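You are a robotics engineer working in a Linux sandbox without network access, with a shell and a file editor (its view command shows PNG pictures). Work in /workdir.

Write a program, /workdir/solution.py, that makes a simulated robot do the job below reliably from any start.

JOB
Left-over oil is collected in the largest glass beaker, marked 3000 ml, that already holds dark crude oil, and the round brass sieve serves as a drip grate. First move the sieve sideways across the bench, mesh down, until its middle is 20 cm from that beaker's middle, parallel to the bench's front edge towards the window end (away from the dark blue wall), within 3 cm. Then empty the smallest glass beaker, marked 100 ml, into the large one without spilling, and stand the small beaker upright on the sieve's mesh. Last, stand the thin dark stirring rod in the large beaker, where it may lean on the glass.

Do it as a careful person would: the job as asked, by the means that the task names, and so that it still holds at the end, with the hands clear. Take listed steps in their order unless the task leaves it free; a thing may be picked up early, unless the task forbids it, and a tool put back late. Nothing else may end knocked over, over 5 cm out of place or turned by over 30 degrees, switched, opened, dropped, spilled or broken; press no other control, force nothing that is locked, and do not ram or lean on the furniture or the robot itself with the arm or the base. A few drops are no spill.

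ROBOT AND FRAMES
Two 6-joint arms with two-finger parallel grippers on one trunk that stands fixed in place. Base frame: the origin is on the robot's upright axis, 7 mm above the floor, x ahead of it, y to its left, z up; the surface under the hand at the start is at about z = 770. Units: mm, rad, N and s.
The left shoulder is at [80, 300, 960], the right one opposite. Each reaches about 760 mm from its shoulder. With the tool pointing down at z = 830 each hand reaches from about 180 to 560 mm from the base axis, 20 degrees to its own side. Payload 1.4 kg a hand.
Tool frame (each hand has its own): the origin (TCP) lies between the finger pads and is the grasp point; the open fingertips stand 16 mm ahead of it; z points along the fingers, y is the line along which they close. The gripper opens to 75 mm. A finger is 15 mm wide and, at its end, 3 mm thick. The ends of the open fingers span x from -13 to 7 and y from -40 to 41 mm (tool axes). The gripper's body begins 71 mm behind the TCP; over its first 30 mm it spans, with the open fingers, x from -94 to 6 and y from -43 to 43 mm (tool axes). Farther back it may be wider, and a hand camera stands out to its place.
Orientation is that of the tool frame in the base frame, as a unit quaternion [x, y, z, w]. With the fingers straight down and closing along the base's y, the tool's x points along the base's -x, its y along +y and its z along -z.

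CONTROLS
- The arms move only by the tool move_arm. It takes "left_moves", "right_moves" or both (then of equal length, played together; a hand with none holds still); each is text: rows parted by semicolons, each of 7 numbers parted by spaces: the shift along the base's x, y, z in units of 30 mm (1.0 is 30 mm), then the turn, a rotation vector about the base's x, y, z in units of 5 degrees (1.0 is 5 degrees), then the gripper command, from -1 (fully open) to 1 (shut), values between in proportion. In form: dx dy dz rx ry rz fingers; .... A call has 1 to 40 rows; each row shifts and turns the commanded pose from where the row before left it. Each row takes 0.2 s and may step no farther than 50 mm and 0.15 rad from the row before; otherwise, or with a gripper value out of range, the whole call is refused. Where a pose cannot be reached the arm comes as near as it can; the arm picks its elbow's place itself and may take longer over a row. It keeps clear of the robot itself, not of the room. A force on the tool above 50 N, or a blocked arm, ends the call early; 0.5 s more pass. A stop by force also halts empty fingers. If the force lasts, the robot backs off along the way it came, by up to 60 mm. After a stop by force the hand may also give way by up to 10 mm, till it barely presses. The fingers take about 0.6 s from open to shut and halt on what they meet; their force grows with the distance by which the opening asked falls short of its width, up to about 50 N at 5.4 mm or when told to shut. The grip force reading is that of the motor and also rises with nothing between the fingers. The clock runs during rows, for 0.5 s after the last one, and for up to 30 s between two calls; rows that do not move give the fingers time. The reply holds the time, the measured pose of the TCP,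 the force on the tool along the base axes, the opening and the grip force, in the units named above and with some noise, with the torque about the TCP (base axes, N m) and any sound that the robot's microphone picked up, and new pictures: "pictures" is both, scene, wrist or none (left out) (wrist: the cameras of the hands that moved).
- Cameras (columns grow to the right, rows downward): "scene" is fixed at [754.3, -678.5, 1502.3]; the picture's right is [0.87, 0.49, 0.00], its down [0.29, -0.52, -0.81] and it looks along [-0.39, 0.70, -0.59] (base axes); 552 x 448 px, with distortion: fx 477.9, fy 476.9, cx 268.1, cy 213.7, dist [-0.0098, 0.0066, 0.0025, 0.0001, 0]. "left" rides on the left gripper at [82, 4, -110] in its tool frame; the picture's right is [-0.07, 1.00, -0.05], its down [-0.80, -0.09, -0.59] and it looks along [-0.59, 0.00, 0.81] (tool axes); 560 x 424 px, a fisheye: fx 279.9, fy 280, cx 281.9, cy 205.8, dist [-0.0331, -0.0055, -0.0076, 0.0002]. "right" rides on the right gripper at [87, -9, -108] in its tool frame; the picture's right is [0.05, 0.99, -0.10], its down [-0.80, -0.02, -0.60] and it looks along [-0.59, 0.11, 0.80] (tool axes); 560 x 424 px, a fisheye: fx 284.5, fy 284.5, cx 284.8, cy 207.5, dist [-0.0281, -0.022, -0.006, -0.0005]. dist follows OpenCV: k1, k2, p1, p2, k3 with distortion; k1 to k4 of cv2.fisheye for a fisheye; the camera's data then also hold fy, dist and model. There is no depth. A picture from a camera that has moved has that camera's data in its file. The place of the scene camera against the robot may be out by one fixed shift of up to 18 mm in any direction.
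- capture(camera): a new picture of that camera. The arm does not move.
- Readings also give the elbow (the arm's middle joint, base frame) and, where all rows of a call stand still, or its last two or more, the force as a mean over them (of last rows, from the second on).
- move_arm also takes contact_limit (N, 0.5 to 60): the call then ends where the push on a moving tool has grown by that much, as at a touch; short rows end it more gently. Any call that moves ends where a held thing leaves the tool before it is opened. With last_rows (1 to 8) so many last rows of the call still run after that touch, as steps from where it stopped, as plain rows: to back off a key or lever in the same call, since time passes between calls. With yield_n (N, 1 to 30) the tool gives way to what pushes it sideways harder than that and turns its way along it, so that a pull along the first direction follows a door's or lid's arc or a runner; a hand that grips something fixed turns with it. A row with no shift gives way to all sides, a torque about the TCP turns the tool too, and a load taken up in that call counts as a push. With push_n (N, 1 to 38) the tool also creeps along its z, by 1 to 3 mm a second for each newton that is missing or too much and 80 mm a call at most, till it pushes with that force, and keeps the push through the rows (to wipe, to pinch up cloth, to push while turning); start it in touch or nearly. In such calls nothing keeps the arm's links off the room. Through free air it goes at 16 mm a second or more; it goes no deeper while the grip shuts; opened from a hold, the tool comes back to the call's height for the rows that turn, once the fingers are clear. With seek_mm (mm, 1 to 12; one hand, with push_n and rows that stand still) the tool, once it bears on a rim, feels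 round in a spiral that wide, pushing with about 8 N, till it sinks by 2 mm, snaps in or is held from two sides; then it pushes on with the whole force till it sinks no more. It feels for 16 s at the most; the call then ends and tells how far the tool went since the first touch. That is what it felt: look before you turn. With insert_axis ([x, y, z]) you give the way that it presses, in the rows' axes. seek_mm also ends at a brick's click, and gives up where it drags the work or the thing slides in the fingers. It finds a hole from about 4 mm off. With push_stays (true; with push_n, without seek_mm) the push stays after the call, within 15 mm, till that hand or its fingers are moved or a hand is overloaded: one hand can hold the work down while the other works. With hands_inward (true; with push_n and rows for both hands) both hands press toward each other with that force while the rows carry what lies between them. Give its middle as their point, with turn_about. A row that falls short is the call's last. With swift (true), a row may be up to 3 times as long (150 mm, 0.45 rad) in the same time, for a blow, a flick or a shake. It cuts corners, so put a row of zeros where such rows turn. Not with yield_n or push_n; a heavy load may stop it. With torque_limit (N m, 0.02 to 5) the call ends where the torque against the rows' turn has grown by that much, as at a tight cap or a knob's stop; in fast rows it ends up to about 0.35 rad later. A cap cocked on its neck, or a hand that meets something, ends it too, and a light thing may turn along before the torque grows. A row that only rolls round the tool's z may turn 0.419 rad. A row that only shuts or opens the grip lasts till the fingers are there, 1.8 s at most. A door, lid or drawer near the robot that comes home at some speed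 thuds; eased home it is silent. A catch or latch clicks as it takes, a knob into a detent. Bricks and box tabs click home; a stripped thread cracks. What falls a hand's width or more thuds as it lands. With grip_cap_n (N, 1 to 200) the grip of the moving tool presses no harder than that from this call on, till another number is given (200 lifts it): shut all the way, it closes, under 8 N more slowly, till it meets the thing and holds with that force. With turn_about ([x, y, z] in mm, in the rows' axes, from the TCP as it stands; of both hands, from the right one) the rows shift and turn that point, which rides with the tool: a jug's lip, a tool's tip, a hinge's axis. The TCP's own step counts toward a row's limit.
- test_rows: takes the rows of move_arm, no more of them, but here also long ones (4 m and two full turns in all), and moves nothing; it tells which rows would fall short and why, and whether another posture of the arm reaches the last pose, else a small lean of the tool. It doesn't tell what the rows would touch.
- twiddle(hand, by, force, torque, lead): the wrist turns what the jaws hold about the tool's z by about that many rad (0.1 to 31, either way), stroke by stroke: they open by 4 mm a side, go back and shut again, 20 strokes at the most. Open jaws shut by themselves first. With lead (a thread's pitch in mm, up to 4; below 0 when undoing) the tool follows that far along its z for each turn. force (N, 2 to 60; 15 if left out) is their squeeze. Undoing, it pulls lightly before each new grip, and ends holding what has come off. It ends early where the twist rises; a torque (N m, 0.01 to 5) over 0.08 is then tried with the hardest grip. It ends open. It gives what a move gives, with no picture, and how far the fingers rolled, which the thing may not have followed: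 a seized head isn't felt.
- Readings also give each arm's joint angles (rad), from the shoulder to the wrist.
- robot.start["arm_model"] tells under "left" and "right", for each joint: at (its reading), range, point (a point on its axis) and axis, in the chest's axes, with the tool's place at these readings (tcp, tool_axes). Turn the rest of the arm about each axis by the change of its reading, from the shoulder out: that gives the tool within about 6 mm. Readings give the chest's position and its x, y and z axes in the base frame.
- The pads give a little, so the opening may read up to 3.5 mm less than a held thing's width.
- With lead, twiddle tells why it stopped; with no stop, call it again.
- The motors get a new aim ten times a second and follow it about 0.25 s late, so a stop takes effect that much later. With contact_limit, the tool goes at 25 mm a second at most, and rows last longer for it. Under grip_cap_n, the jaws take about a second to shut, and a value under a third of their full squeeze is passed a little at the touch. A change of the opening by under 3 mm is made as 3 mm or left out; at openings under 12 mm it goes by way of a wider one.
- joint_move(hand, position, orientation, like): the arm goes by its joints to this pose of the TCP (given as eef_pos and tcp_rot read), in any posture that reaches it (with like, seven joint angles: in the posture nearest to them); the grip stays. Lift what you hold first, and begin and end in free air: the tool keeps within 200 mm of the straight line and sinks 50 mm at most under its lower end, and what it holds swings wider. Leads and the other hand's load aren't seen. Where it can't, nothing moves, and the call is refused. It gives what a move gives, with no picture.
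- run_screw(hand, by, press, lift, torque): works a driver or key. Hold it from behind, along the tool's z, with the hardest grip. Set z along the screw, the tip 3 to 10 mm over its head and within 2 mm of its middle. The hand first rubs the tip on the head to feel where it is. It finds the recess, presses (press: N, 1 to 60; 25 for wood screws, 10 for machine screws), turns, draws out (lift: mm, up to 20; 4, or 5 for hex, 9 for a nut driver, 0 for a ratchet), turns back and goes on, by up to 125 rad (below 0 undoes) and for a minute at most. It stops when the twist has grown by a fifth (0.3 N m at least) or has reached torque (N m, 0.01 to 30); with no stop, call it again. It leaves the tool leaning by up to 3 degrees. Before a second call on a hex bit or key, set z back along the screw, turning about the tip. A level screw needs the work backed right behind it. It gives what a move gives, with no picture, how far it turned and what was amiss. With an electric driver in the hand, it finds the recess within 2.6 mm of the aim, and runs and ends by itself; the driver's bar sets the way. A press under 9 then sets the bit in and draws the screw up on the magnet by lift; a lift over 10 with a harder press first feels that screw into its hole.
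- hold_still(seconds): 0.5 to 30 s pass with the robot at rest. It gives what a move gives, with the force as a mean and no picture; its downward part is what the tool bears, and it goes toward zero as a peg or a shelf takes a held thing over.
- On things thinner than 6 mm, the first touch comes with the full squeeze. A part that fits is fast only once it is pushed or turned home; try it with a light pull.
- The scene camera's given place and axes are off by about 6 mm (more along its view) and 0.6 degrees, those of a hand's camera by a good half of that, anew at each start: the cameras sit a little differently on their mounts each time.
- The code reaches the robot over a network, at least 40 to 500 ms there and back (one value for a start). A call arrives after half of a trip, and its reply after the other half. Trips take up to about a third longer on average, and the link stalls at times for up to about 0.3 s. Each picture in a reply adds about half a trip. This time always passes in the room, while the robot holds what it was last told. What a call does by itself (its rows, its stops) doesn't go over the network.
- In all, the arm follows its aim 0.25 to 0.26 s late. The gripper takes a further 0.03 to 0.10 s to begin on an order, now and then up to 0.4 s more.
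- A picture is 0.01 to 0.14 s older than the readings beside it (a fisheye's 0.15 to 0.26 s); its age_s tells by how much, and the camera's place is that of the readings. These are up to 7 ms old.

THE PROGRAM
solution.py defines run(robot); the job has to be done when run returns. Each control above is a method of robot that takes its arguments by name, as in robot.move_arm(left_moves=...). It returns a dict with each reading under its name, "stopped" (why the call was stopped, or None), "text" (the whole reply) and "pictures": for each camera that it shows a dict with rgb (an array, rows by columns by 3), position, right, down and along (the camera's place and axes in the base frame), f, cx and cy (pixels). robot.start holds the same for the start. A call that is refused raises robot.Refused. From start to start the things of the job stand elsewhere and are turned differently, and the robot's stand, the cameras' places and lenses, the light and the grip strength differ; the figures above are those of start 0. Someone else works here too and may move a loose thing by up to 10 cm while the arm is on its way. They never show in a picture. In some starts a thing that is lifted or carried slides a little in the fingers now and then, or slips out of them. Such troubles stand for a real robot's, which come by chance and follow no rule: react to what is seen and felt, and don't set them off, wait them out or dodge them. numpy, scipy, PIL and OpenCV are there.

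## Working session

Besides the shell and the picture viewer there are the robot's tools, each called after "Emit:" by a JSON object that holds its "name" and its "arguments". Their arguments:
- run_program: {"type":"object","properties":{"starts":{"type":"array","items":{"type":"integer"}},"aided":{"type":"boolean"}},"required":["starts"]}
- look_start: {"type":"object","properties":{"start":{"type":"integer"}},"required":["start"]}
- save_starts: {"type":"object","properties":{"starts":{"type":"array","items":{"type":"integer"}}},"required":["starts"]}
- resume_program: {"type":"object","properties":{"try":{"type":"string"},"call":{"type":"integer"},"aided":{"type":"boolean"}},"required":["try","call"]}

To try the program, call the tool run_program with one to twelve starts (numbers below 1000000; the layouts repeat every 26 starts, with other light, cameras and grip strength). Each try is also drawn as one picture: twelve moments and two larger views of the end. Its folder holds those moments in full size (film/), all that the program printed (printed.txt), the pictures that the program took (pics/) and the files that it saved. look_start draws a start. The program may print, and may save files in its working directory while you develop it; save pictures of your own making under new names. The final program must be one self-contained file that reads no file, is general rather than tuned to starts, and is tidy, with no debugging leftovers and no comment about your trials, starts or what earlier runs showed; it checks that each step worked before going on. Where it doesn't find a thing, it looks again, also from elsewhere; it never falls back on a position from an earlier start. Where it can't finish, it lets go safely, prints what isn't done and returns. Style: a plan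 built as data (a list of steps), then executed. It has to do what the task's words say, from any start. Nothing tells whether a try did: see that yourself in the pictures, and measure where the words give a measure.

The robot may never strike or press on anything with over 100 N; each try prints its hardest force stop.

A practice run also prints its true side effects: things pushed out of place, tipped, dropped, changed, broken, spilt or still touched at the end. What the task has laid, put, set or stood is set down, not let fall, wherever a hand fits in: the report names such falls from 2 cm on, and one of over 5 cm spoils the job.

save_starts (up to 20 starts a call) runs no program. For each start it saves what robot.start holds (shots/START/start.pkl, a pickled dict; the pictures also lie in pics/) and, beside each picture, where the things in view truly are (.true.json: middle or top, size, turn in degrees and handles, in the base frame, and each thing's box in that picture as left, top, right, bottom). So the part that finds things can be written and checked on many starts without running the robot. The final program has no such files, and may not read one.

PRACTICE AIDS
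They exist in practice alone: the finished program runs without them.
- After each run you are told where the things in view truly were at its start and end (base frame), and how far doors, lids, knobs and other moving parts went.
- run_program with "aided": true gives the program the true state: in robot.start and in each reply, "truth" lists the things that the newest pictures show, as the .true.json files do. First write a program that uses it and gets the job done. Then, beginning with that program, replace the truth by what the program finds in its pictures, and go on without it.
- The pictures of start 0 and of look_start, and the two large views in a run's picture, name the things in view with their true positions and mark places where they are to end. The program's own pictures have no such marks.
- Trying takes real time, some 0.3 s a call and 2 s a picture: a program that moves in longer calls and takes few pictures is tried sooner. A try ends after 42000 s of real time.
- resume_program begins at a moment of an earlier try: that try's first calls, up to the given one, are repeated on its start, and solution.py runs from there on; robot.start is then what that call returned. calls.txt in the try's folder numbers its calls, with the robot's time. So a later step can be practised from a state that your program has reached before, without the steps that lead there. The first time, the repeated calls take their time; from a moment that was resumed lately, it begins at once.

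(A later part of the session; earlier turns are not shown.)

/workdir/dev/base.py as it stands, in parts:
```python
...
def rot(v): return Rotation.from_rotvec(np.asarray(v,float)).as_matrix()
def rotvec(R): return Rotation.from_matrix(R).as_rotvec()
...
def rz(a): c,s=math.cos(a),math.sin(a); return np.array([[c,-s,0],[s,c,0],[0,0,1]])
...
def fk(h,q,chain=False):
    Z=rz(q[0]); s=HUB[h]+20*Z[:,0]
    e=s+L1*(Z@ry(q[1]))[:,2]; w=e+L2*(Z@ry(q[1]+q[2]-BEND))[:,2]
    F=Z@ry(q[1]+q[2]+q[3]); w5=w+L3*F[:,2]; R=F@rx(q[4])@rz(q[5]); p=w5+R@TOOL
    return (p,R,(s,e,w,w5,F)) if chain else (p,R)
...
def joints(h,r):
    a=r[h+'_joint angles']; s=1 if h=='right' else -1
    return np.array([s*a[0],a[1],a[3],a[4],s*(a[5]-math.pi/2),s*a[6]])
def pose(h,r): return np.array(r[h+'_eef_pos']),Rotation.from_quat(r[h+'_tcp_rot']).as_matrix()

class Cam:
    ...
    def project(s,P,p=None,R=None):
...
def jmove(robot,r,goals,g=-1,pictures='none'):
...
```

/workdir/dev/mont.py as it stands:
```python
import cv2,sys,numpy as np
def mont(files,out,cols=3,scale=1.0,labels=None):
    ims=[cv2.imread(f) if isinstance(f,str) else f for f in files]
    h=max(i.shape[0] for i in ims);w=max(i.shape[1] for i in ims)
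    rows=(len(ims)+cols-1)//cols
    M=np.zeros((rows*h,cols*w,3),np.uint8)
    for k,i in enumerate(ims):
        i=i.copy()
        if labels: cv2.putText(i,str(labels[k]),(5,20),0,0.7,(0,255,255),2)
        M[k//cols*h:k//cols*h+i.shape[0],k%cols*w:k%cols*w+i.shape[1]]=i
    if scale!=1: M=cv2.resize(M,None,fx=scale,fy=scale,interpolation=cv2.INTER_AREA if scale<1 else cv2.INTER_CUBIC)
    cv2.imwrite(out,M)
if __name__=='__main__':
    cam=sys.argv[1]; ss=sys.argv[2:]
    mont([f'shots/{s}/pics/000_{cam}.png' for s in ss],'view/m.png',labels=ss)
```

View /workdir/view/m.png

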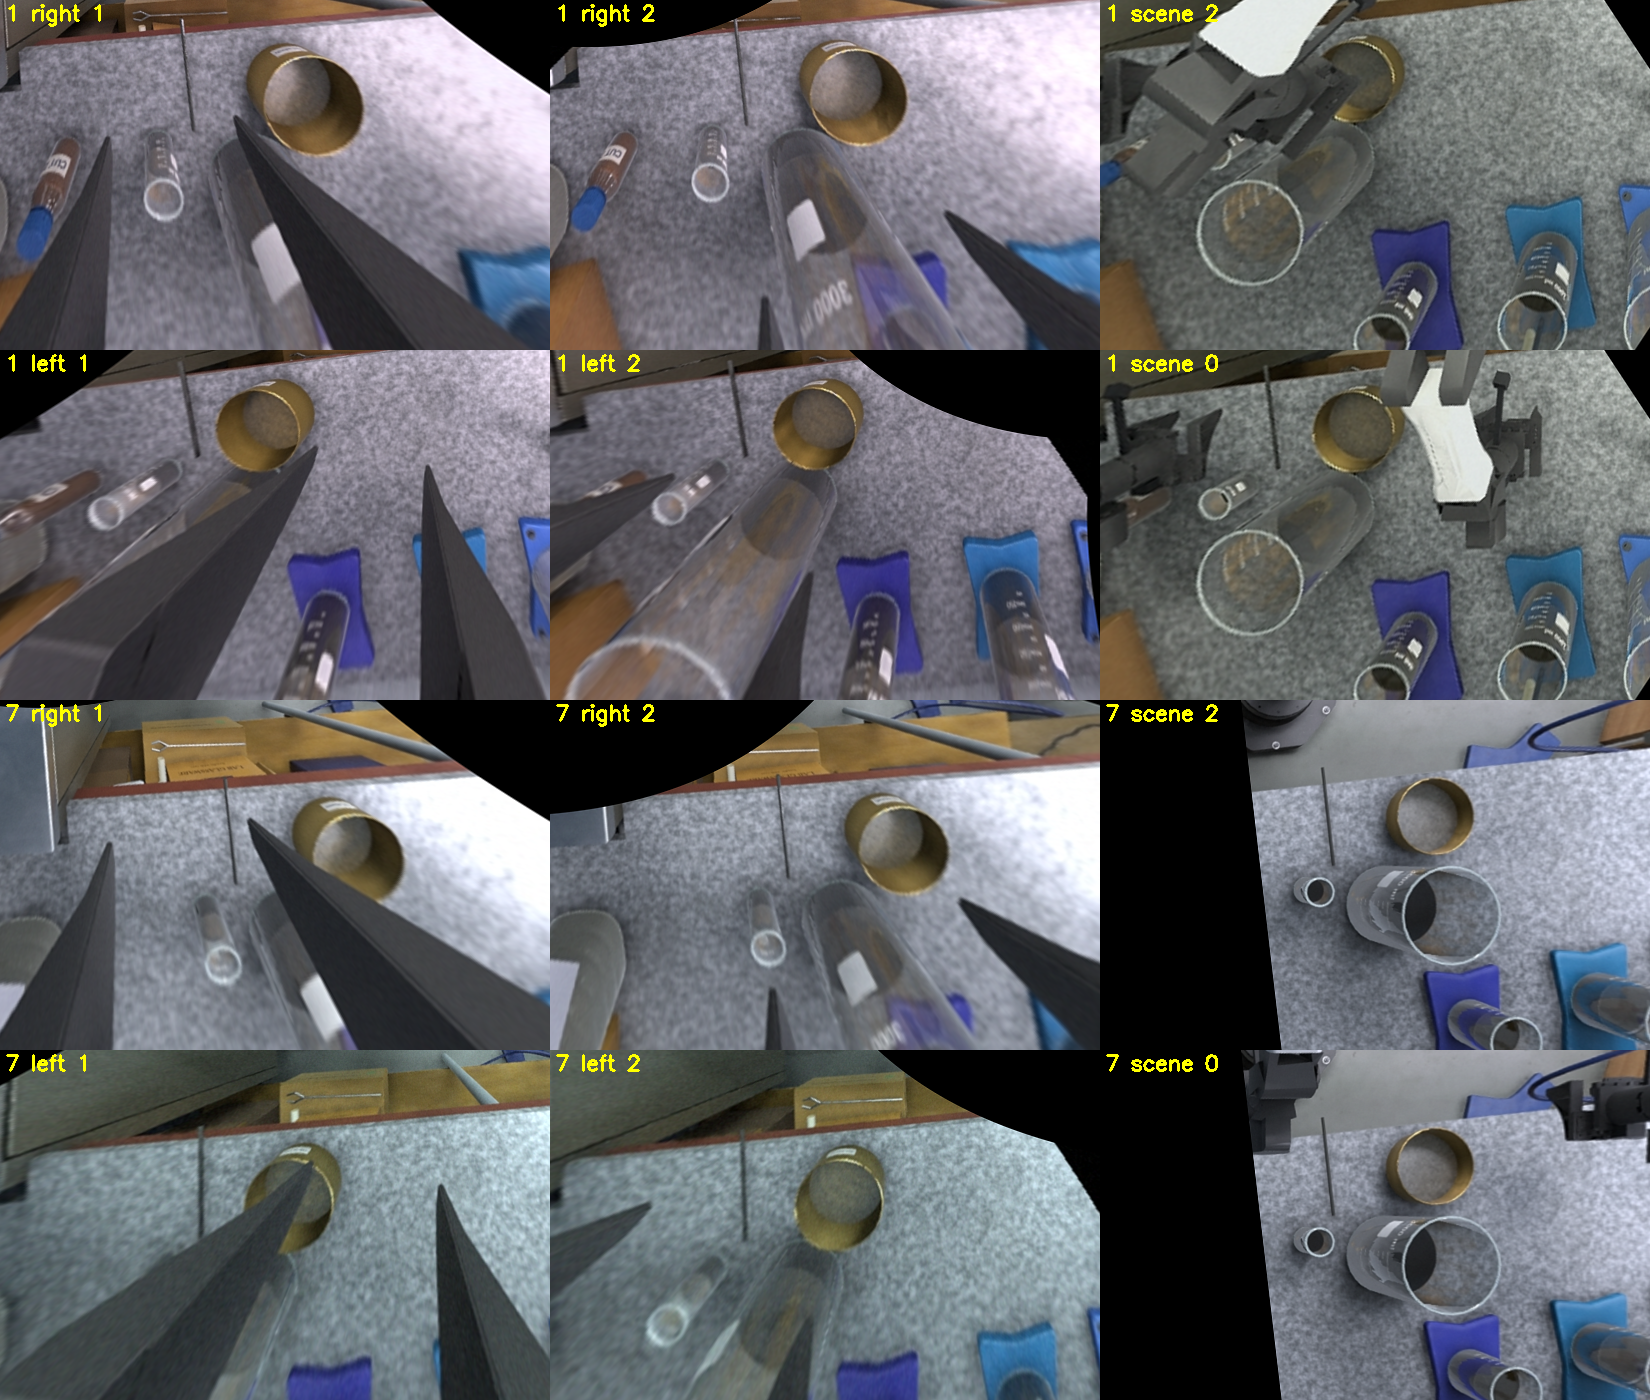

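```bash
cd /workdir && cat > dev/reg.py <<'E'
import sys,pickle,time
sys.path.insert(0,'/workdir/dev')
from base import *
from scipy.optimize import least_squares
from scipy.ndimage import map_coordinates
STEP=2.0; X0,Y0=200,-600
GX,GY=np.meshgrid(np.arange(X0,950,STEP),np.arange(Y0,600,STEP),indexing='ij')
def gray(c): return c.rgb.astype(np.float32).mean(2)
def ortho(c,z):
    u=c.project(np.stack([GX,GY,GX*0+z],-1)).astype(np.float32)
    g=np.log(cv2.remap(gray(c),u[...,0],u[...,1],cv2.INTER_LINEAR)+8)
    b=cv2.GaussianBlur(g,(0,0),1.0)-cv2.GaussianBlur(g,(0,0),3.5)
    return b/(np.sqrt(cv2.GaussianBlur(b*b,(0,0),4))+0.004)
def match(A,B,reach,half=12,pitch=16,thr=0.6):
    out=[]
    for i in range(half,A.shape[0]-half,pitch):
        for j in range(half,A.shape[1]-half,pitch):
            t=A[i-half:i+half+1,j-half:j+half+1]
            if t.std()<0.55: continue
            i0,j0=max(0,i-half-reach),max(0,j-half-reach)
            m=cv2.matchTemplate(B[i0:i+half+reach+1,j0:j+half+reach+1],t,cv2.TM_CCORR)/(t*t).sum()
            _,v,_,(b,a)=cv2.minMaxLoc(m)
            if not(0<a<m.shape[0]-1 and 0<b<m.shape[1]-1): continue
            w=B[i0+a:i0+a+2*half+1,j0+b:j0+b+2*half+1]
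            if (w*t).sum()<thr*np.sqrt((w*w).sum()*(t*t).sum()): continue
            H=np.array([[m[a+1,b]+m[a-1,b]-2*v,0],[0,m[a,b+1]+m[a,b-1]-2*v]]); H[0,1]=H[1,0]=(m[a+1,b+1]+m[a-1,b-1]-m[a+1,b-1]-m[a-1,b+1])/4
            if np.linalg.eigvalsh(H)[1]>-0.05: continue
            d=-np.linalg.solve(H,[(m[a+1,b]-m[a-1,b])/2,(m[a,b+1]-m[a,b-1])/2])
            out.append([i,j,i0+a+half+d[0],j0+b+half+d[1]])
    return np.array(out).reshape(-1,4)*STEP+[X0,Y0,X0,Y0]
def rays(c,xy,z):
    v=(np.c_[xy,np.full(len(xy),z)]-c.p)@c.R; return v/np.linalg.norm(v,axis=1)[:,None]
def hit(p,R,v,z):
    w=v@R.T; return p[:2]+w[:,:2]*((z-p[2])/w[:,2])[:,None]
def things(r):
    T={}
    for t in r['truth']:
        if t['name']=='test sieve': T['sieve']=t
        if t['name']=='tarry glass rod': T['rod']=t
        if t['name']=='glass beaker' and t['size'][0]<60: T['small']=t
        if t['name']=='glass beaker' and t['size'][0]>145: T['large']=t
    return T
def study(log):
    T=things(log[0]); z=T['sieve']['foot_top_z'][0]
    views=[('scene',0)]+[(h,k) for h in('right','left') for k in range(len(log))]
    C=[Cam(log[k]['pictures'][h]) for h,k in views]; P0=[(c.p.copy(),c.R.copy()) for c in C]
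    piv=[c.p.copy() if h=='scene' else pose(h,log[k])[0] for c,(h,k) in zip(C,views)]
    n=len(log); hubs=[0,2,n+2]
    pairs=[(a,b) for a in hubs for b in range(len(C)) if b!=a and not(b in hubs and b<a)]
    x=np.zeros((len(C),6))
    def poses(x): return [(v+d[:3]+rot(d[3:])@(p-v),rot(d[3:])@R) for d,(p,R),v in zip(x.reshape(-1,6),P0,piv)]
    for reach in (40,8,4):
        O=[ortho(c,z) for c in C]; M=[]
        for a,b in pairs:
            m=match(O[a],O[b],reach,pitch=24 if reach>10 else 16)
            if len(m)<8: continue
            H,inl=cv2.findHomography(m[:,:2],m[:,2:],cv2.RANSAC,3.0 if reach>10 else 2.0)
            m=m[inl[:,0]>0]
            if len(m)>=10: M.append((a,b,rays(C[a],m[:,:2],z),rays(C[b],m[:,2:],z)))
        def res(x):
            P=poses(x); r=[(hit(*P[a],va,z)-hit(*P[b],vb,z)).ravel() for a,b,va,vb in M]
            s=np.tile([6,6,6,.07,.07,.07],(len(C),1)); s[0]=[10,10,10,.006,.006,.006]
            return np.concatenate(r+[x/s.ravel()])
        sol=least_squares(res,x.ravel(),loss='soft_l1',x_scale='jac',max_nfev=15); x=sol.x.reshape(-1,6)
        for c,(p,R) in zip(C,poses(x)): c.p,c.R=p,R
        print('reach',reach,'pairs',len(M),'/',len(pairs),'median n',np.median([len(m[2]) for m in M]),'rms',sol.fun.std().round(2))
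    # gauge from the true rims
    ridge=[cv2.GaussianBlur(gray(c),(0,0),1)-cv2.GaussianBlur(gray(c),(0,0),2.5) for c in C]
    a=np.linspace(0,2*np.pi,60,endpoint=False); found=[]
    for name,rr in (('sieve',T['sieve']['size'][1]/2-.7),('small',T['small']['size'][0]/2-1.5),('large',T['large']['size'][0]/2-2)):
        t=T[name]; c0=np.array([*t['centre'][:2],t['foot_top_z'][1],rr]); best=c0.copy()
        for st,ns,nz in ((2,10,0),(1,2,2),(.3,3,3)):
            g=best+np.stack(np.meshgrid(*[np.arange(-k,k+1)*st for k in (ns,ns,nz,nz)]),-1).reshape(-1,4)
            P=g[:,None,:3]+g[:,None,3:]*np.stack([np.cos(a),np.sin(a),0*a],1)
            sc=0
            for c,im in zip(C,ridge):
                u=c.project(P).astype(np.float32); sc=sc+np.clip(cv2.remap(im,u[...,0],u[...,1],cv2.INTER_LINEAR),-15,15).mean(1)
            best=g[np.argmax(sc)]
        print(name,np.round(best-c0,1)); found.append((best[:2],c0[:2]))
    A=np.array([f[0] for f in found]);B=np.array([f[1] for f in found])
    za=A[:,0]+1j*A[:,1]; zb=B[:,0]+1j*B[:,1]; k=np.vdot(za-za.mean(),zb-zb.mean())/np.vdot(za-za.mean(),za-za.mean())
    print('gauge scale',abs(k).round(4),'yaw',(np.angle(k)/D).round(2))
    out=[]
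    for c,(p0,R0),v,(h,kk) in zip(C,P0,piv,views):
        w=(c.p[0]+1j*c.p[1]-za.mean())*k+zb.mean(); p=np.array([w.real,w.imag,z+(c.p[2]-z)*abs(k)]); R=rz(np.angle(k))@c.R
        dR=R@R0.T; dp=p+dR@(v-p0)-v
        q=joints(h,log[kk]) if h!='scene' else np.zeros(6)
        print(h,kk,np.round(q/D).astype(int),'dp',np.round(rz(-q[0])@dp,1),'dR',np.round(rz(-q[0])@rotvec(dR)/D,1))
        out.append((h,q,dp,rotvec(dR)))
    return out
if __name__=='__main__':
    np.set_printoptions(suppress=True,linewidth=150)
    for d in sys.argv[1:]:
        t=time.time(); o=study(pickle.load(open(d+'/log.pkl','rb'))); pickle.dump(o,open(d+'/err.pkl','wb')); print(time.time()-t)
E
python3 dev/reg.py runs/005_start1 runs/005_start7
```

```text
reach 40 pairs 48 / 51 median n 40.0 rms 4.54
reach 8 pairs 50 / 51 median n 84.0 rms 0.5
reach 4 pairs 51 / 51 median n 133.0 rms 0.54
sieve [-15.7   4.9  -2.9  -2.9]
small [-17.7  15.4   0.7  -1.7]
large [ 9.7 -2.3  0.   1. ]
gauge scale 0.984 yaw 1.83
scene 0 [0 0 0 0 0 0] dp [  16.1  -73.8 -122.5] dR [0.2 0.  1.2]
right 0 [ 0 27 93 60  0  0] dp [  8.7  31.2 -23.5] dR [-1.7  2.5  3. ]
right 1 [10  0 84 85  0  0] dp [ 22.2  19.8 -44.9] dR [-1.9  2.5  2.4]
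right 2 [25  4 66 85  0  0] dp [ 20.3   7.  -51. ] dR [-2.2  2.7  2. ]
right 3 [25 30 44 85  0  0] dp [  7.3  11.9 -44.7] dR [-2.2  2.8  2.4]
right 4 [ 25 -29 100  76  -1   0] dp [ 35.4   4.6 -48.2] dR [-2.2  2.5  2. ]
right 5 [ 25 -30 100  70   1  60] dp [ 30.2  -7.5 -53.6] dR [-1.9  2.3  2. ]
right 6 [ 25 -30 100  70  -1 -60] dp [ 28.5  16.5 -52.1] dR [-2.5  2.5  1.4]
right 7 [  1 -10  80  70 -29   0] dp [ 17.5  26.9 -53. ] dR [-2.   2.2  1.8]
right 8 [24  5 65 85 -1  0] dp [ 20.2   8.1 -51. ] dR [-2.2  2.6  2. ]
left 0 [ 0 27 93 61  0  0] dp [-10.7 -40.  -13.6] dR [-0.4 -2.2  0.8]
left 1 [-10   0  84  85   1   0] dp [  8.  -38.6 -31.6] dR [-0.1 -2.3  0.8]
left 2 [-35   4  65  85   0   0] dp [ 20.5 -22.4 -37.1] dR [ 0.6 -2.1  0.8]
left 3 [-25  31  43  86  -1   0] dp [  2.  -27.3 -31. ] dR [ 0.4 -2.1  0.6]
left 4 [-34 -30 101  74   1   1] dp [ 32.7 -26.3 -31.8] dR [ 0.7 -2.3  0.9]
left 5 [-36 -30 101  70   0  59] dp [ 27.6 -34.3 -33.3] dR [ 0.9 -2.1  0.9]
left 6 [-36 -29  99  71  -1 -60] dp [ 25.6 -16.6 -35.6] dR [ 0.8 -2.4  0.7]
left 7 [-10 -10  80  70  30   0] dp [  5.8 -32.1 -37.8] dR [ 0.7 -2.8  0.8]
left 8 [-35   5  64  85   1   0] dp [ 19.9 -22.5 -36.8] dR [ 0.5 -2.1  0.8]
25.954761028289795
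reach 40 pairs 45 / 51 median n 38.0 rms 4.26
reach 8 pairs 49 / 51 median n 100.0 rms 2.67
reach 4 pairs 51 / 51 median n 87.0 rms 0.45
sieve [ 1.  -6.9  2.   2.6]
small [ -0.7 -10.6  -1.3   1. ]
large [  2.3 -10.3  -0.7   2.6]
gauge scale 0.9909 yaw 0.8
scene 0 [0 0 0 0 0 0] dp [  3.1   0.9 -14.4] dR [0.1 0.1 0.3]
right 0 [ 0 27 93 60  0  0] dp [ 0.8  8.6 -5.2] dR [-1.3  1.4  1.7]
right 1 [10  0 83 85  0  0] dp [ 1.2  5.2 -8. ] dR [-1.6  1.5  1.3]
right 2 [25  5 65 85  0  0] dp [ 1.5  2.4 -9.2] dR [-1.9  1.7  0.9]
right 3 [25 30 45 85  0  0] dp [ 0.7  3.4 -8.1] dR [-2.   1.9  1.2]
right 4 [ 25 -29 100  76   0   0] dp [  3.2   2.1 -10.6] dR [-2.1  1.6  0.7]
right 5 [ 26 -30 101  70   1  60] dp [  7.4   0.9 -10.1] dR [-2.3  1.2  0.6]
right 6 [ 25 -29  99  70  -1 -60] dp [ -0.4  -0.4 -10.7] dR [-2.4  1.9  0.3]
right 7 [  0 -10  79  70 -29  -1] dp [  0.2   7.6 -10.8] dR [-2.1  0.8  0.5]
right 8 [25  5 65 85 -1  0] dp [ 1.5  2.5 -9.2] dR [-1.9  1.7  0.9]
left 0 [ 0 27 93 59  0  0] dp [ 3.7 -0.3  0.5] dR [0.7 3.7 1.9]
left 1 [-10   0  84  85   0   0] dp [ 3.   4.4 -4.5] dR [0.4 4.  2.1]
left 2 [-35   4  65  85   0  -1] dp [-1.7 12.6 -9.6] dR [0.1 4.1 2.1]
left 3 [-25  30  46  84   0   0] dp [-0.7  7.5 -7.9] dR [0.3 4.1 1.9]
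left 4 [-34 -29  99  77   0   0] dp [  0.2  12.6 -12. ] dR [-0.3  4.1  2.1]
left 5 [-35 -30 100  70   1  60] dp [  0.3  11.  -14.7] dR [-0.5  4.   2. ]
left 6 [-36 -29 100  70  -1 -60] dp [ -0.   13.4 -16.2] dR [-0.6  4.1  1.8]
left 7 [-10 -10  80  70  30   0] dp [  4.    4.  -14.9] dR [-0.2  5.   1.6]
left 8 [-35   5  65  85   0   0] dp [-1.3 12.6 -9.4] dR [0.1 4.1 2.1]
23.754072189331055
```

```bash
cd /workdir && python3 - <<'E'
s=open('dev/reg.py').read()
s=s.replace("r=[(hit(*P[a],va,z)-hit(*P[b],vb,z)).ravel() for a,b,va,vb in M]","r=[(hit(*P[a],va,z)-hit(*P[b],vb,z)).ravel()*((P0[a][0][2]+P0[b][0][2]-2*z)/(P[a][0][2]+P[b][0][2]-2*z)) for a,b,va,vb in M]")
s=s.replace("sol=least_squares(res,x.ravel(),loss='soft_l1',x_scale='jac',max_nfev=15); x=sol.x.reshape(-1,6)","""x=x.ravel()
        for it in range(4):
            f=res(x); e=np.tile([1e-3]*3+[1e-6]*3,len(C)); J=np.array([(res(x+np.eye(len(x))[i]*e[i])-f)/e[i] for i in range(len(x))]).T
            w=1/(1+(f/max(1,3*np.median(abs(f))))**2); w[-len(x):]=1
            x=x-np.linalg.solve(J.T@(J*w[:,None]),J.T@(w*f))
        f=res(x); x=x.reshape(-1,6)""").replace("sol.fun.std()","f.std()")
s=s.replace("print('gauge","print('resid',np.round(abs((za-za.mean())*k+zb.mean()-zb),1),'gauge").replace("print('reach'","if reach==4: print('reach'")
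s=s.replace("        print(h,kk,","        if kk in (0,1,3,4,5,6,7): print(h,kk,")
open('dev/reg.py','w').write(s)
E
python3 dev/reg.py runs/005_start1 runs/005_start7 runs/005_start0 runs/005_start10
```

```text
reach 4 pairs 51 / 51 median n 143.0 rms 0.47
sieve [3.  0.7 1.  1.7]
small [ 3.   1.  -1.   1.3]
large [ 2.9  0.7 -1.3  1.7]
resid [0.1 0.1 0.1] gauge scale 1.0011 yaw -0.01
scene 0 [0 0 0 0 0 0] dp [ 1.5  4.3 -7.5] dR [ 0.2 -0.  -0.6]
right 0 [ 0 27 93 60  0  0] dp [-1.3  0.5 -4.3] dR [-1.6  2.5  1.2]
right 1 [10  0 84 85  0  0] dp [-2.4 -2.3 -6.5] dR [-1.9  2.6  0.6]
right 3 [25 30 44 85  0  0] dp [-2.5 -2.7 -7.8] dR [-2.2  2.8  0.6]
right 4 [ 25 -29 100  76  -1   0] dp [ -1.5  -4.5 -11.2] dR [-2.2  2.6  0.2]
right 5 [ 25 -30 100  70   1  60] dp [  1.6  -3.1 -13.4] dR [-1.9  2.4  0.2]
right 6 [ 25 -30 100  70  -1 -60] dp [ -0.8  -7.  -10. ] dR [-2.4  2.5 -0.4]
right 7 [  1 -10  80  70 -29   0] dp [ -0.5   1.1 -12. ] dR [-1.9  2.3 -0. ]
left 0 [ 0 27 93 61  0  0] dp [-4.5  2.7  6.6] dR [-0.5 -2.2 -0.9]
left 1 [-10   0  84  85   1   0] dp [-5.5  1.2  7.5] dR [-0.2 -2.3 -0.9]
left 3 [-25  31  43  86  -1   0] dp [-5.9 -2.7  7.1] dR [ 0.3 -2.1 -1.2]
left 4 [-34 -30 101  74   1   1] dp [-7.2 -1.8  6.2] dR [ 0.7 -2.3 -0.9]
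left 5 [-36 -30 101  70   0  59] dp [-4.1 -0.4 10.5] dR [ 0.8 -2.1 -0.9]
left 6 [-36 -29  99  71  -1 -60] dp [-9.5 -9.   6.6] dR [ 0.7 -2.4 -1.1]
left 7 [-10 -10  80  70  30   0] dp [-9.2  3.4  4.1] dR [ 0.6 -2.8 -1. ]
19.81616520881653
reach 4 pairs 51 / 51 median n 113.0 rms 0.45
sieve [ 1.  -2.9  2.   2.9]
small [ 3.7 -7.  -1.   1.3]
large [ 3.9 -5.4  0.7  2.9]
resid [0.4 0.5 0.7] gauge scale 0.9833 yaw 0.07
scene 0 [0 0 0 0 0 0] dp [  3.7   0.4 -17.4] dR [0.2 0.1 0.4]
right 0 [ 0 27 93 60  0  0] dp [ 1.6  8.6 -5.5] dR [-1.3  1.5  1.8]
right 1 [10  0 83 85  0  0] dp [ 2.3  4.7 -8.6] dR [-1.6  1.5  1.4]
right 3 [25 30 45 85  0  0] dp [ 1.   2.9 -8.8] dR [-1.9  1.9  1.3]
right 4 [ 25 -29 100  76   0   0] dp [  4.    1.1 -11.2] dR [-2.   1.6  0.8]
right 5 [ 26 -30 101  70   1  60] dp [  8.   -0.4 -10.6] dR [-2.2  1.2  0.7]
right 6 [ 25 -29  99  70  -1 -60] dp [  0.5  -1.1 -11.2] dR [-2.4  2.   0.4]
right 7 [  0 -10  79  70 -29  -1] dp [  1.1   7.2 -11.5] dR [-2.1  0.8  0.6]
left 0 [ 0 27 93 59  0  0] dp [ 3.7 -1.3  0.7] dR [0.7 3.9 2.1]
left 1 [-10   0  84  85   0   0] dp [ 3.4  3.  -4.3] dR [0.4 4.1 2.2]
left 3 [-25  30  46  84   0   0] dp [ 0.2  6.7 -7.9] dR [0.2 4.3 2. ]
left 4 [-34 -29  99  77   0   0] dp [  1.4  11.6 -11.8] dR [-0.3  4.1  2.2]
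left 5 [-35 -30 100  70   1  60] dp [  1.4  10.1 -14.8] dR [-0.6  4.   2.1]
left 6 [-36 -29 100  70  -1 -60] dp [  1.2  12.6 -16.3] dR [-0.6  4.2  1.9]
left 7 [-10 -10  80  70  30   0] dp [  4.9   2.5 -14.6] dR [-0.2  5.1  1.8]
17.341752290725708
reach 4 pairs 51 / 51 median n 151.0 rms 0.44
sieve [-2.3  1.   2.9  1.7]
small [-1.4  1.  -0.3  1.3]
large [-1.7 -0.3 -1.7  1.7]
resid [0.6 0.7 0.9] gauge scale 0.9993 yaw -0.01
scene 0 [0 0 0 0 0 0] dp [  0.8   1.8 -12.6] dR [-0.1  0.2  0.6]
right 0 [  0   8 118  54   0   0] dp [0.1 5.2 0.6] dR [-1.1  0.2  3.5]
right 1 [10 -1 85 85  0  0] dp [-0.3  3.2 -0.2] dR [-1.8  0.2  3. ]
right 3 [25 29 46 85  0  0] dp [-0.6  2.5 -0.2] dR [-2.5  0.4  2.8]
right 4 [ 24 -29 100  75  -1  -1] dp [-0.4  1.6 -2.2] dR [-3.1  0.3  1.9]
right 5 [ 25 -30 100  70   0  59] dp [ 1.8  2.  -2.5] dR [-3.4  0.1  1.9]
right 6 [ 25 -30 100  70   0 -59] dp [-2.4 -0.  -2.6] dR [-3.2  0.4  1.7]
right 7 [  0 -10  80  70 -29  -1] dp [-3.1  2.5 -2.7] dR [-2.9 -1.4  1.5]
left 0 [ 0 27 93 60  0  0] dp [ 5.1 -2.1  3. ] dR [ 2.7 -2.2 -4. ]
left 1 [-10   0  84  85   0   0] dp [6.3 0.4 4. ] dR [ 3.3 -2.3 -3.2]
left 3 [-25  30  45  85   0   0] dp [ 7.5 -3.4  5.6] dR [ 3.8 -2.1 -2.9]
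left 4 [-35 -30 100  75   1   1] dp [7.7 1.3 6.3] dR [ 4.1 -2.5 -1.6]
left 5 [-35 -30 100  70   0  59] dp [ 6.4 -4.5  9.2] dR [ 3.8 -2.1 -1.6]
left 6 [-35 -29  99  70   0 -59] dp [3.5 1.6 3.6] dR [ 4.8 -2.2 -1.1]
left 7 [-10 -10  80  70  30  -1] dp [ 4.5 -0.4  1.7] dR [ 3.9 -3.8 -0.8]
19.640666723251343
reach 4 pairs 48 / 51 median n 103.5 rms 0.47
sieve [-3.4 -0.9  1.7  2.6]
small [-0.6 -3.7 -0.7  1.4]
large [-0.1 -0.7  0.7  2.9]
resid [0.3 0.3 0.4] gauge scale 0.9849 yaw 0.23
scene 0 [0 0 0 0 0 0] dp [  8.9   0.5 -16.8] dR [0.2 0.2 0.1]
right 0 [ 0 27 94 60  0  0] dp [ 8.4  6.8 -3. ] dR [-0.   0.   0.2]
right 1 [10  0 84 85  0  0] dp [11.6  3.1 -3.3] dR [-2.4  0.2  5.7]
right 3 [25 30 44 85  0  0] dp [10.5  3.8 -2.6] dR [-3.6  0.5  5.5]
right 4 [ 25 -30 100  75   0   0] dp [10.8  1.4 -2.4] dR [-4.7  0.2  4.5]
right 5 [ 25 -30 100  70   0  60] dp [ 7.6 -4.8 -4.6] dR [-5.3  0.4  4.1]
right 6 [ 25 -29  99  70  -1 -60] dp [ 6.3  7.3 -2.9] dR [-4.9  0.2  4.3]
right 7 [  0 -10  80  70 -29  -1] dp [ 7.6  4.5 -2.1] dR [-4.1 -2.6  3.6]
left 0 [ 0 27 93 60  0  0] dp [ 8.8 -3.1 -5. ] dR [1.  2.3 2.2]
left 1 [-9  1 84 85  0  0] dp [ 9.3 -0.2 -6.9] dR [0.7 2.3 2.6]
left 3 [-25  30  45  85   0   1] dp [ 8.7  1.5 -7.5] dR [0.5 2.7 2.4]
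left 4 [-35 -30 100  75   0   0] dp [ 9.5  5.1 -9.1] dR [0.  2.5 2.5]
left 5 [-35 -30 100  70   1  60] dp [ 3.8  0.1 -9. ] dR [-0.1  2.5  2.5]
left 6 [-36 -29  99  71  -1 -60] dp [  9.6  11.3 -11.1] dR [-0.4  2.3  2.2]
left 7 [-10 -10  80  70  29  -1] dp [10.1 -3.  -9. ] dR [0.  3.4 2. ]
19.678213119506836
```

```bash
cd /workdir && cat > dev/fiterr.py <<'E'
import sys,pickle
sys.path.insert(0,'/workdir/dev')
from base import *
from scipy.optimize import least_squares
np.set_printoptions(suppress=True,linewidth=170,precision=2)
def lever(h,q):
    p,R,(s,e,w,w5,F)=fk(h,q,True); X=rz(q[0])[:,0]
    m=[((s+e)/2,1.2),((e+w)/2,0.9),((w+w5)/2,0.5),(w5+R[:,2]*50,0.9)]
    return np.array([sum(k*((c-o)@X) for c,k in m[i:]) for i,o in enumerate((s,e,w))])*9.81e-3
for d in sys.argv[1:]:
    E=[e for e in pickle.load(open(d+'/err.pkl','rb')) if e[0]!='scene' and np.linalg.norm(e[3])>0.01]
    for sag in (0,1):
        def res(x):
            r=[]
            for h,q,dp,dR in E:
                y=x[:15] if h=='right' else x[15:30]; g=x[30:]
                p0,R0=fk(h,q); qq=q+y[:6]*D; qq[1:4]+=sag*y[12:15]*lever(h,q)*D
                p,R=fk(h,qq); cam=np.array([82,0,-106.]); p=p+R@(cam+y[6:9]); R=R@rot(y[9:12]*D)
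                Rm=rot(dR)@R0; pm=p0+dp+Rm@cam; o=np.array([550,0,790]); pm=o+(pm-o)*(1+g[0]/100)
                r+=[*(p-pm),*(rotvec(R@Rm.T)/D*8)]
            s=np.array(([3]*6+[2.5]*3+[.25]*3+[.3]*3)*2+[1.5])
            return np.r_[r,x/s*.7]
        s=least_squares(res,np.zeros(31)); f=s.fun[:-31].reshape(-1,6)
        print(d,'sag',sag,'rms mm',f[:,:3].std(0),'deg',f[:,3:].std(0)/8,'scale',s.x[30:]); print('  R',s.x[:15]); print('  L',s.x[15:30])
E
python3 dev/fiterr.py runs/005_start*
```

```text
runs/005_start0 sag 0 rms mm [1.46 1.8  1.24] deg [0.17 0.13 0.11] scale [0.51]
  R [ 0.32 -0.17  0.27  0.12  1.61 -2.95  0.57  6.42 -1.87 -0.19 -0.02 -0.16  0.   -0.    0.  ]
  L [-1.34 -0.51  0.79 -2.11 -3.14  2.61 -1.19 -3.28 -4.89  0.06 -0.53  0.09  0.    0.    0.  ]
runs/005_start0 sag 1 rms mm [1.39 1.76 1.24] deg [0.18 0.09 0.11] scale [0.52]
  R [ 0.31 -0.25 -0.29  0.05  1.6  -2.96  0.59  6.45 -1.93 -0.19 -0.02 -0.16  0.02  0.12  0.13]
  L [-1.37 -0.54  1.55 -1.84 -3.16  2.58 -1.33 -3.14 -4.71  0.06 -0.59  0.09  0.01 -0.17 -0.35]
runs/005_start1 sag 0 rms mm [2.   2.2  2.03] deg [0.18 0.08 0.13] scale [-0.07]
  R [ 0.4   0.68 -0.21  1.74  2.05 -0.78 -1.48  1.17  5.37 -0.14  0.43 -0.03  0.    0.    0.  ]
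  L [-0.15 -1.28  1.09 -2.14 -0.04  0.98  6.62 -0.68 -7.58  0.13  0.13  0.02  0.    0.    0.  ]
runs/005_start1 sag 1 rms mm [1.85 2.29 1.82] deg [0.18 0.08 0.13] scale [0.04]
  R [ 0.36  0.7  -1.18  1.67  2.03 -0.82 -1.19  1.21  5.02 -0.13  0.47 -0.03 -0.    0.2   0.18]
  L [-0.14 -1.54  2.2  -2.2  -0.04  0.99  6.58 -0.65 -7.7   0.13  0.08  0.02  0.05 -0.25  0.34]
runs/005_start10 sag 0 rms mm [1.16 1.34 1.25] deg [0.15 0.1  0.16] scale [2.1]
  R [ 0.72  0.21 -0.02  0.24  1.63 -5.56 -5.29  4.86 -4.72  0.04 -0.19 -0.15  0.   -0.    0.  ]
  L [ 0.34  0.94 -1.33  2.57 -1.23 -1.84 -6.45 -0.37  1.8   0.06  0.31 -0.    0.    0.    0.  ]
runs/005_start10 sag 1 rms mm [0.84 1.3  1.35] deg [0.14 0.05 0.16] scale [2.31]
  R [ 0.69  0.01 -0.11  0.35  1.61 -5.59 -5.18  4.77 -4.69  0.04 -0.21 -0.14  0.04 -0.02  0.27]
  L [ 0.4   0.79 -2.16  2.36 -1.2  -1.78 -6.09 -0.5   1.24  0.06  0.35 -0.    0.03  0.17  0.54]
runs/005_start7 sag 0 rms mm [1.62 2.59 2.21] deg [0.09 0.12 0.1 ] scale [2.95]
  R [ 0.2   0.35 -0.98  2.03  1.85 -1.52  2.36  4.21 -1.62 -0.47  0.22 -0.1   0.   -0.   -0.  ]
  L [ 0.64  1.38 -2.04  4.69 -0.5  -1.29 -2.61  5.01 -2.32 -0.12  0.14 -0.12  0.    0.    0.  ]
runs/005_start7 sag 1 rms mm [1.27 2.42 2.17] deg [0.1  0.07 0.1 ] scale [3.21]
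  R [ 0.12  0.02 -1.44  1.75  1.81 -1.59  2.7   4.22 -2.41 -0.46  0.23 -0.1   0.07  0.08  0.74]
  L [ 0.73  1.26 -4.06  4.48 -0.46 -1.21 -2.09  4.86 -3.03 -0.14  0.21 -0.12  0.02  0.42  0.56]
```

```bash
cd /workdir && cat > dev/fiterr.py <<'E'
import sys,pickle
sys.path.insert(0,'/workdir/dev')
from base import *
from scipy.optimize import least_squares
np.set_printoptions(suppress=True,linewidth=190,precision=2)
def lever(h,q):
    p,R,(s,e,w,w5,F)=fk(h,q,True); X=rz(q[0])[:,0]
    m=[((s+e)/2,1.2),((e+w)/2,0.9),((w+w5)/2,0.5),(w5+R[:,2]*50,0.9)]
    return np.array([sum(k*((c-o)@X) for c,k in m[i:]) for i,o in enumerate((s,e,w))])*9.81e-3
for d in sys.argv[1:]:
    E=[e for e in pickle.load(open(d+'/err.pkl','rb')) if e[0]!='scene' and np.linalg.norm(e[3])>0.01]
    for sag,al,bs in ((0,1,0),(0,0,1),(1,1,1)):
        def res(x):
            r=[]
            for h,q,dp,dR in E:
                y=x[:19] if h=='right' else x[19:38]; g=x[38:]
                p0,R0=fk(h,q); qq=q+y[:6]*D; qq[1:4]+=sag*y[12:15]*lever(h,q)*D
                p,R=fk(h,qq); p=p0+(p-p0)*(1+al*y[15])+bs*y[16:19]; cam=np.array([82,0,-106.]); p=p+R@(cam+y[6:9]); R=R@rot(y[9:12]*D)
                Rm=rot(dR)@R0; pm=p0+dp+Rm@cam; o=np.array([550,0,790]); pm=o+(pm-o)*(1+g[0]/100)
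                r+=[*(p-pm),*(rotvec(R@Rm.T)/D*8)]
            s=np.array(([3]*6+[2.5]*3+[.25]*3+[.3]*3+[1]+[5]*3)*2+[1.5])
            return np.r_[r,x/s*.5]
        s=least_squares(res,np.zeros(39)); f=s.fun[:-39].reshape(-1,6)
        print(d,(sag,al,bs),'rms mm',f[:,:3].std(0),'deg',f[:,3:].std(0)/8,'scale',s.x[38:])
        if sag: print('  R',s.x[:19]); print('  L',s.x[19:38])
E
python3 dev/fiterr.py runs/005_start*
```

```text
runs/005_start0 (0, 1, 0) rms mm [1.23 1.32 1.47] deg [0.09 0.08 0.11] scale [0.66]
runs/005_start0 (0, 0, 1) rms mm [0.34 0.46 0.33] deg [0.09 0.09 0.11] scale [0.21]
runs/005_start0 (1, 1, 1) rms mm [0.3  0.42 0.35] deg [0.07 0.04 0.11] scale [0.48]
  R [-0.19 -1.08  0.21  0.54  1.41 -3.49  1.39  2.91 -3.23 -0.2  -0.03 -0.08  0.04  0.05  0.32 -0.49  1.95  3.41 -2.3 ]
  L [-0.61 -0.86  0.23 -1.74 -2.82  3.31 -1.67  0.87 -2.43  0.05 -0.58  0.    0.05  0.07  0.12  0.07 -4.29 -7.96  0.61]
runs/005_start1 (0, 1, 0) rms mm [1.89 2.13 1.67] deg [0.12 0.09 0.13] scale [-0.02]
runs/005_start1 (0, 0, 1) rms mm [0.43 0.56 0.57] deg [0.13 0.08 0.12] scale [-0.29]
runs/005_start1 (1, 1, 1) rms mm [0.53 0.61 0.47] deg [0.11 0.05 0.12] scale [-0.09]
  R [ 0.2  -0.69  0.43  2.42  1.96 -0.97  1.42  0.78  1.35 -0.13  0.41 -0.02  0.03 -0.07  0.45 -0.17  9.33  3.63 -5.95]
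  L [ 0.42 -0.37 -0.07 -2.    0.2   1.54  4.22  2.98 -7.48  0.14  0.15 -0.05  0.03 -0.04  0.29 -0.21 -7.48 -3.77 -1.29]
runs/005_start10 (0, 1, 0) rms mm [0.97 1.56 0.99] deg [0.13 0.1  0.17] scale [2.05]
runs/005_start10 (0, 0, 1) rms mm [0.5  0.61 0.82] deg [0.14 0.09 0.16] scale [0.44]
runs/005_start10 (1, 1, 1) rms mm [0.52 0.68 0.8 ] deg [0.12 0.05 0.17] scale [0.89]
  R [ 0.44 -0.37  1.3  -0.28  1.51 -5.86 -5.84  2.86 -2.4   0.04 -0.23 -0.1   0.04 -0.11  0.32 -0.27  2.48  4.03 -1.94]
  L [ 0.4  -0.27 -0.34  2.53 -1.2  -1.79 -5.48 -0.83  1.96  0.06  0.31  0.    0.03 -0.04  0.55 -0.17  8.49 -3.52 -4.54]
runs/005_start7 (0, 1, 0) rms mm [1.57 2.68 1.97] deg [0.09 0.12 0.1 ] scale [2.87]
runs/005_start7 (0, 0, 1) rms mm [0.38 0.59 0.58] deg [0.09 0.09 0.1 ] scale [0.76]
runs/005_start7 (1, 1, 1) rms mm [0.37 0.6  0.56] deg [0.07 0.04 0.1 ] scale [1.15]
  R [ 0.16 -0.43  0.18  1.62  1.85 -1.57  1.52  3.98  0.4  -0.49  0.21 -0.09  0.04 -0.09  0.53 -0.13  5.65  3.87 -4.21]
  L [ 0.16 -0.4  -0.22  4.15 -0.64 -1.79 -0.29  1.52 -2.29 -0.15  0.12 -0.05  0.03  0.03  0.47 -0.04 16.7  -1.47 -4.49]
```

```bash
cd /workdir && cat > /tmp/v.py <<'E'
import sys,pickle,cv2
sys.path.insert(0,'/workdir/dev')
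from mont import mont
from base import *
ims=[];lab=[]
for s,h in ((7,'right'),(0,'left')):
    log=pickle.load(open(f'runs/005_start{s}/log.pkl','rb'))
    im=np.mean([r['pictures'][h]['rgb'] for r in log],0)[:,:,::-1]; im=(255*(im/255)**0.6).astype(np.uint8)
    im=cv2.resize(im,None,fx=3,fy=3,interpolation=cv2.INTER_CUBIC)
    c=Cam(log[1]['pictures'][h]); p,R=pose(h,log[1])
    for y in (-37.5,37.5):
        for P in [(0,y,16),(0,y,0),(7,y,0),(-13,y,0),(6,y,-71),(-44,y,-71)]:
            u=c.project(p+R@P)*3+1; cv2.circle(im,tuple(int(v) for v in u),3,(0,0,255),-1)
    ims.append(im[380:1200,150:1550])
mont(ims,'view/m.png',cols=1)
E
python3 /tmp/v.py
cat > solution.py <<'E'
import sys, pickle
sys.path.insert(0,'/workdir/dev')
from base import *
def run(robot):
    r=robot.start; log=[r]
    r=robot.move_arm(right_moves=';'.join(['-0.3 0 1 0 0 0 -1']*4),left_moves=';'.join(['-0.3 0 1 0 0 0 -1']*4))
    def Q(az,q2,fore,pitch,q5=0,q6=0): return np.array([az,q2,fore-q2,90+pitch-fore,q5,q6])*D
    L=Q(-60,-35,65,50)
    seq=[(Q(10,0,85,80),Q(-10,0,85,80),-1),
         (Q(25,30,75,70),Q(-25,30,75,70),-1),
         (Q(0,-10,70,50,-30,60),Q(-10,-10,70,50,30,-60),-1),
         (Q(35,-25,105,0),L,-1),(Q(35,-25,105,0,0,90),L,-1),(Q(35,-25,105,0,0,-90),L,-1),(Q(35,-25,105,0,0,-90),L,1),(Q(35,-25,105,0,0,0),L,1)]
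    for a,b,g in seq:
        r=jmove(robot,r,{'right':a,'left':b})
        r=robot.move_arm(right_moves=';'.join([f'0 0 0 0 0 0 {g}']*3),left_moves=';'.join(['0 0 0 0 0 0 -1']*3),pictures='both'); log.append(r)
    pickle.dump(log, open('log.pkl','wb'))
E
```

```text
(no output)
```

View /workdir/view/m.png

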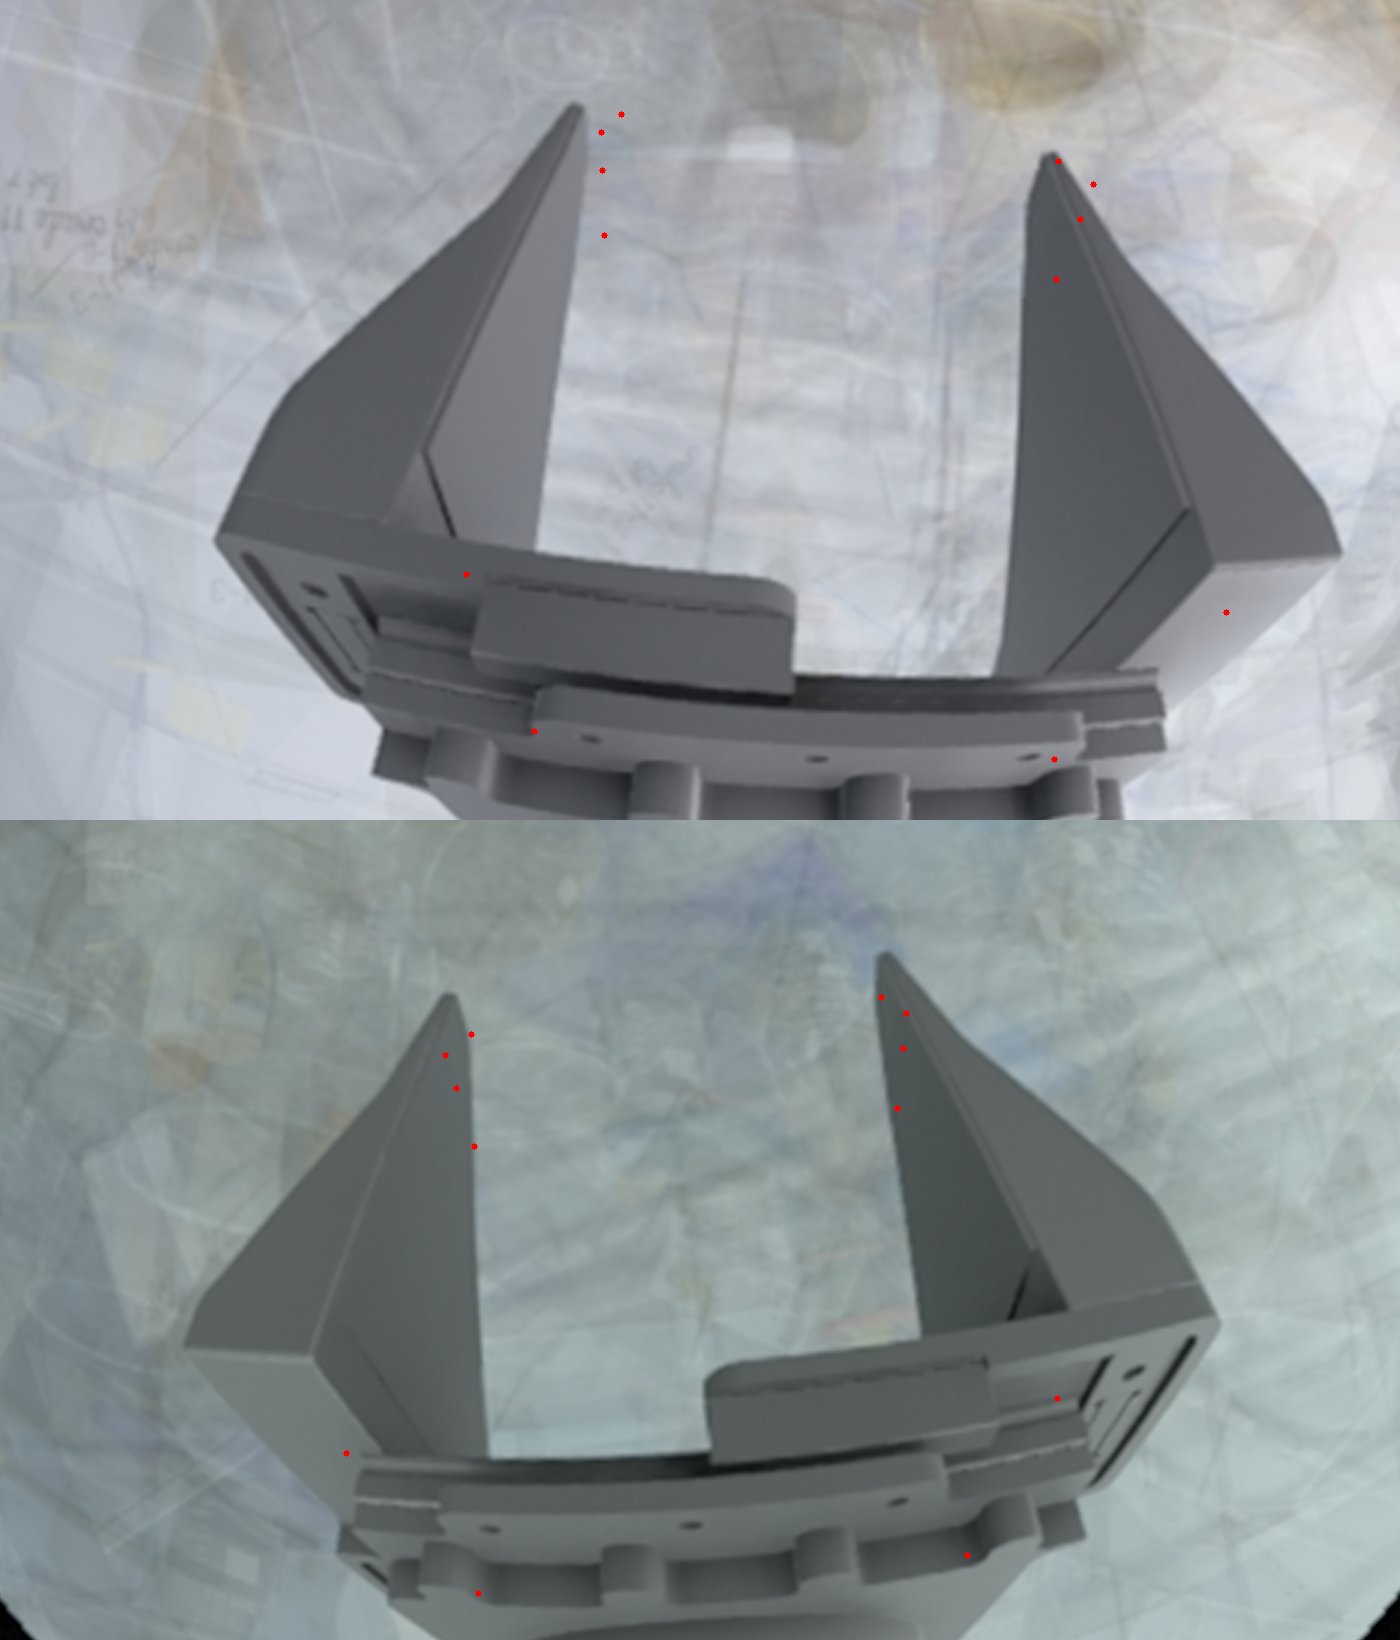

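Emit:
{"name": "run_program", "arguments": {"starts": [7], "aided": true}}

```text
start 7: the program ran to its end; ended at 50 s after 18 calls; force stops 0; side effects: none; picture: runs/006_start7/film.png
truly, at the start (base frame, mm): test sieve middle [533.0, 88.0, 808.0], turned -83.0 degrees; long bench filter stretch top [581.0, 301.0, 786.0], turned -83.0 degrees; glass beaker middle [677.0, -141.0, 822.0], turned 112.0 degrees; glass beaker middle [705.0, 15.0, 887.0], turned -23.0 degrees; tarry glass rod middle [531.0, -100.0, 790.0], turned -83.0 degrees; foam tray middle [711.0, -356.0, 613.0], turned -77.0 degrees; big oil bottle middle [756.0, -481.0, 975.0], turned -81.0 degrees
truly, at the end (base frame, mm): test sieve middle [533.0, 88.0, 808.0], turned -83.0 degrees; long bench filter stretch top [581.0, 301.0, 786.0], turned -83.0 degrees; glass beaker middle [677.0, -141.0, 822.0], turned 112.0 degrees; glass beaker middle [705.0, 15.0, 887.0], turned -23.0 degrees; tarry glass rod middle [531.0, -100.0, 790.0], turned -83.0 degrees
```

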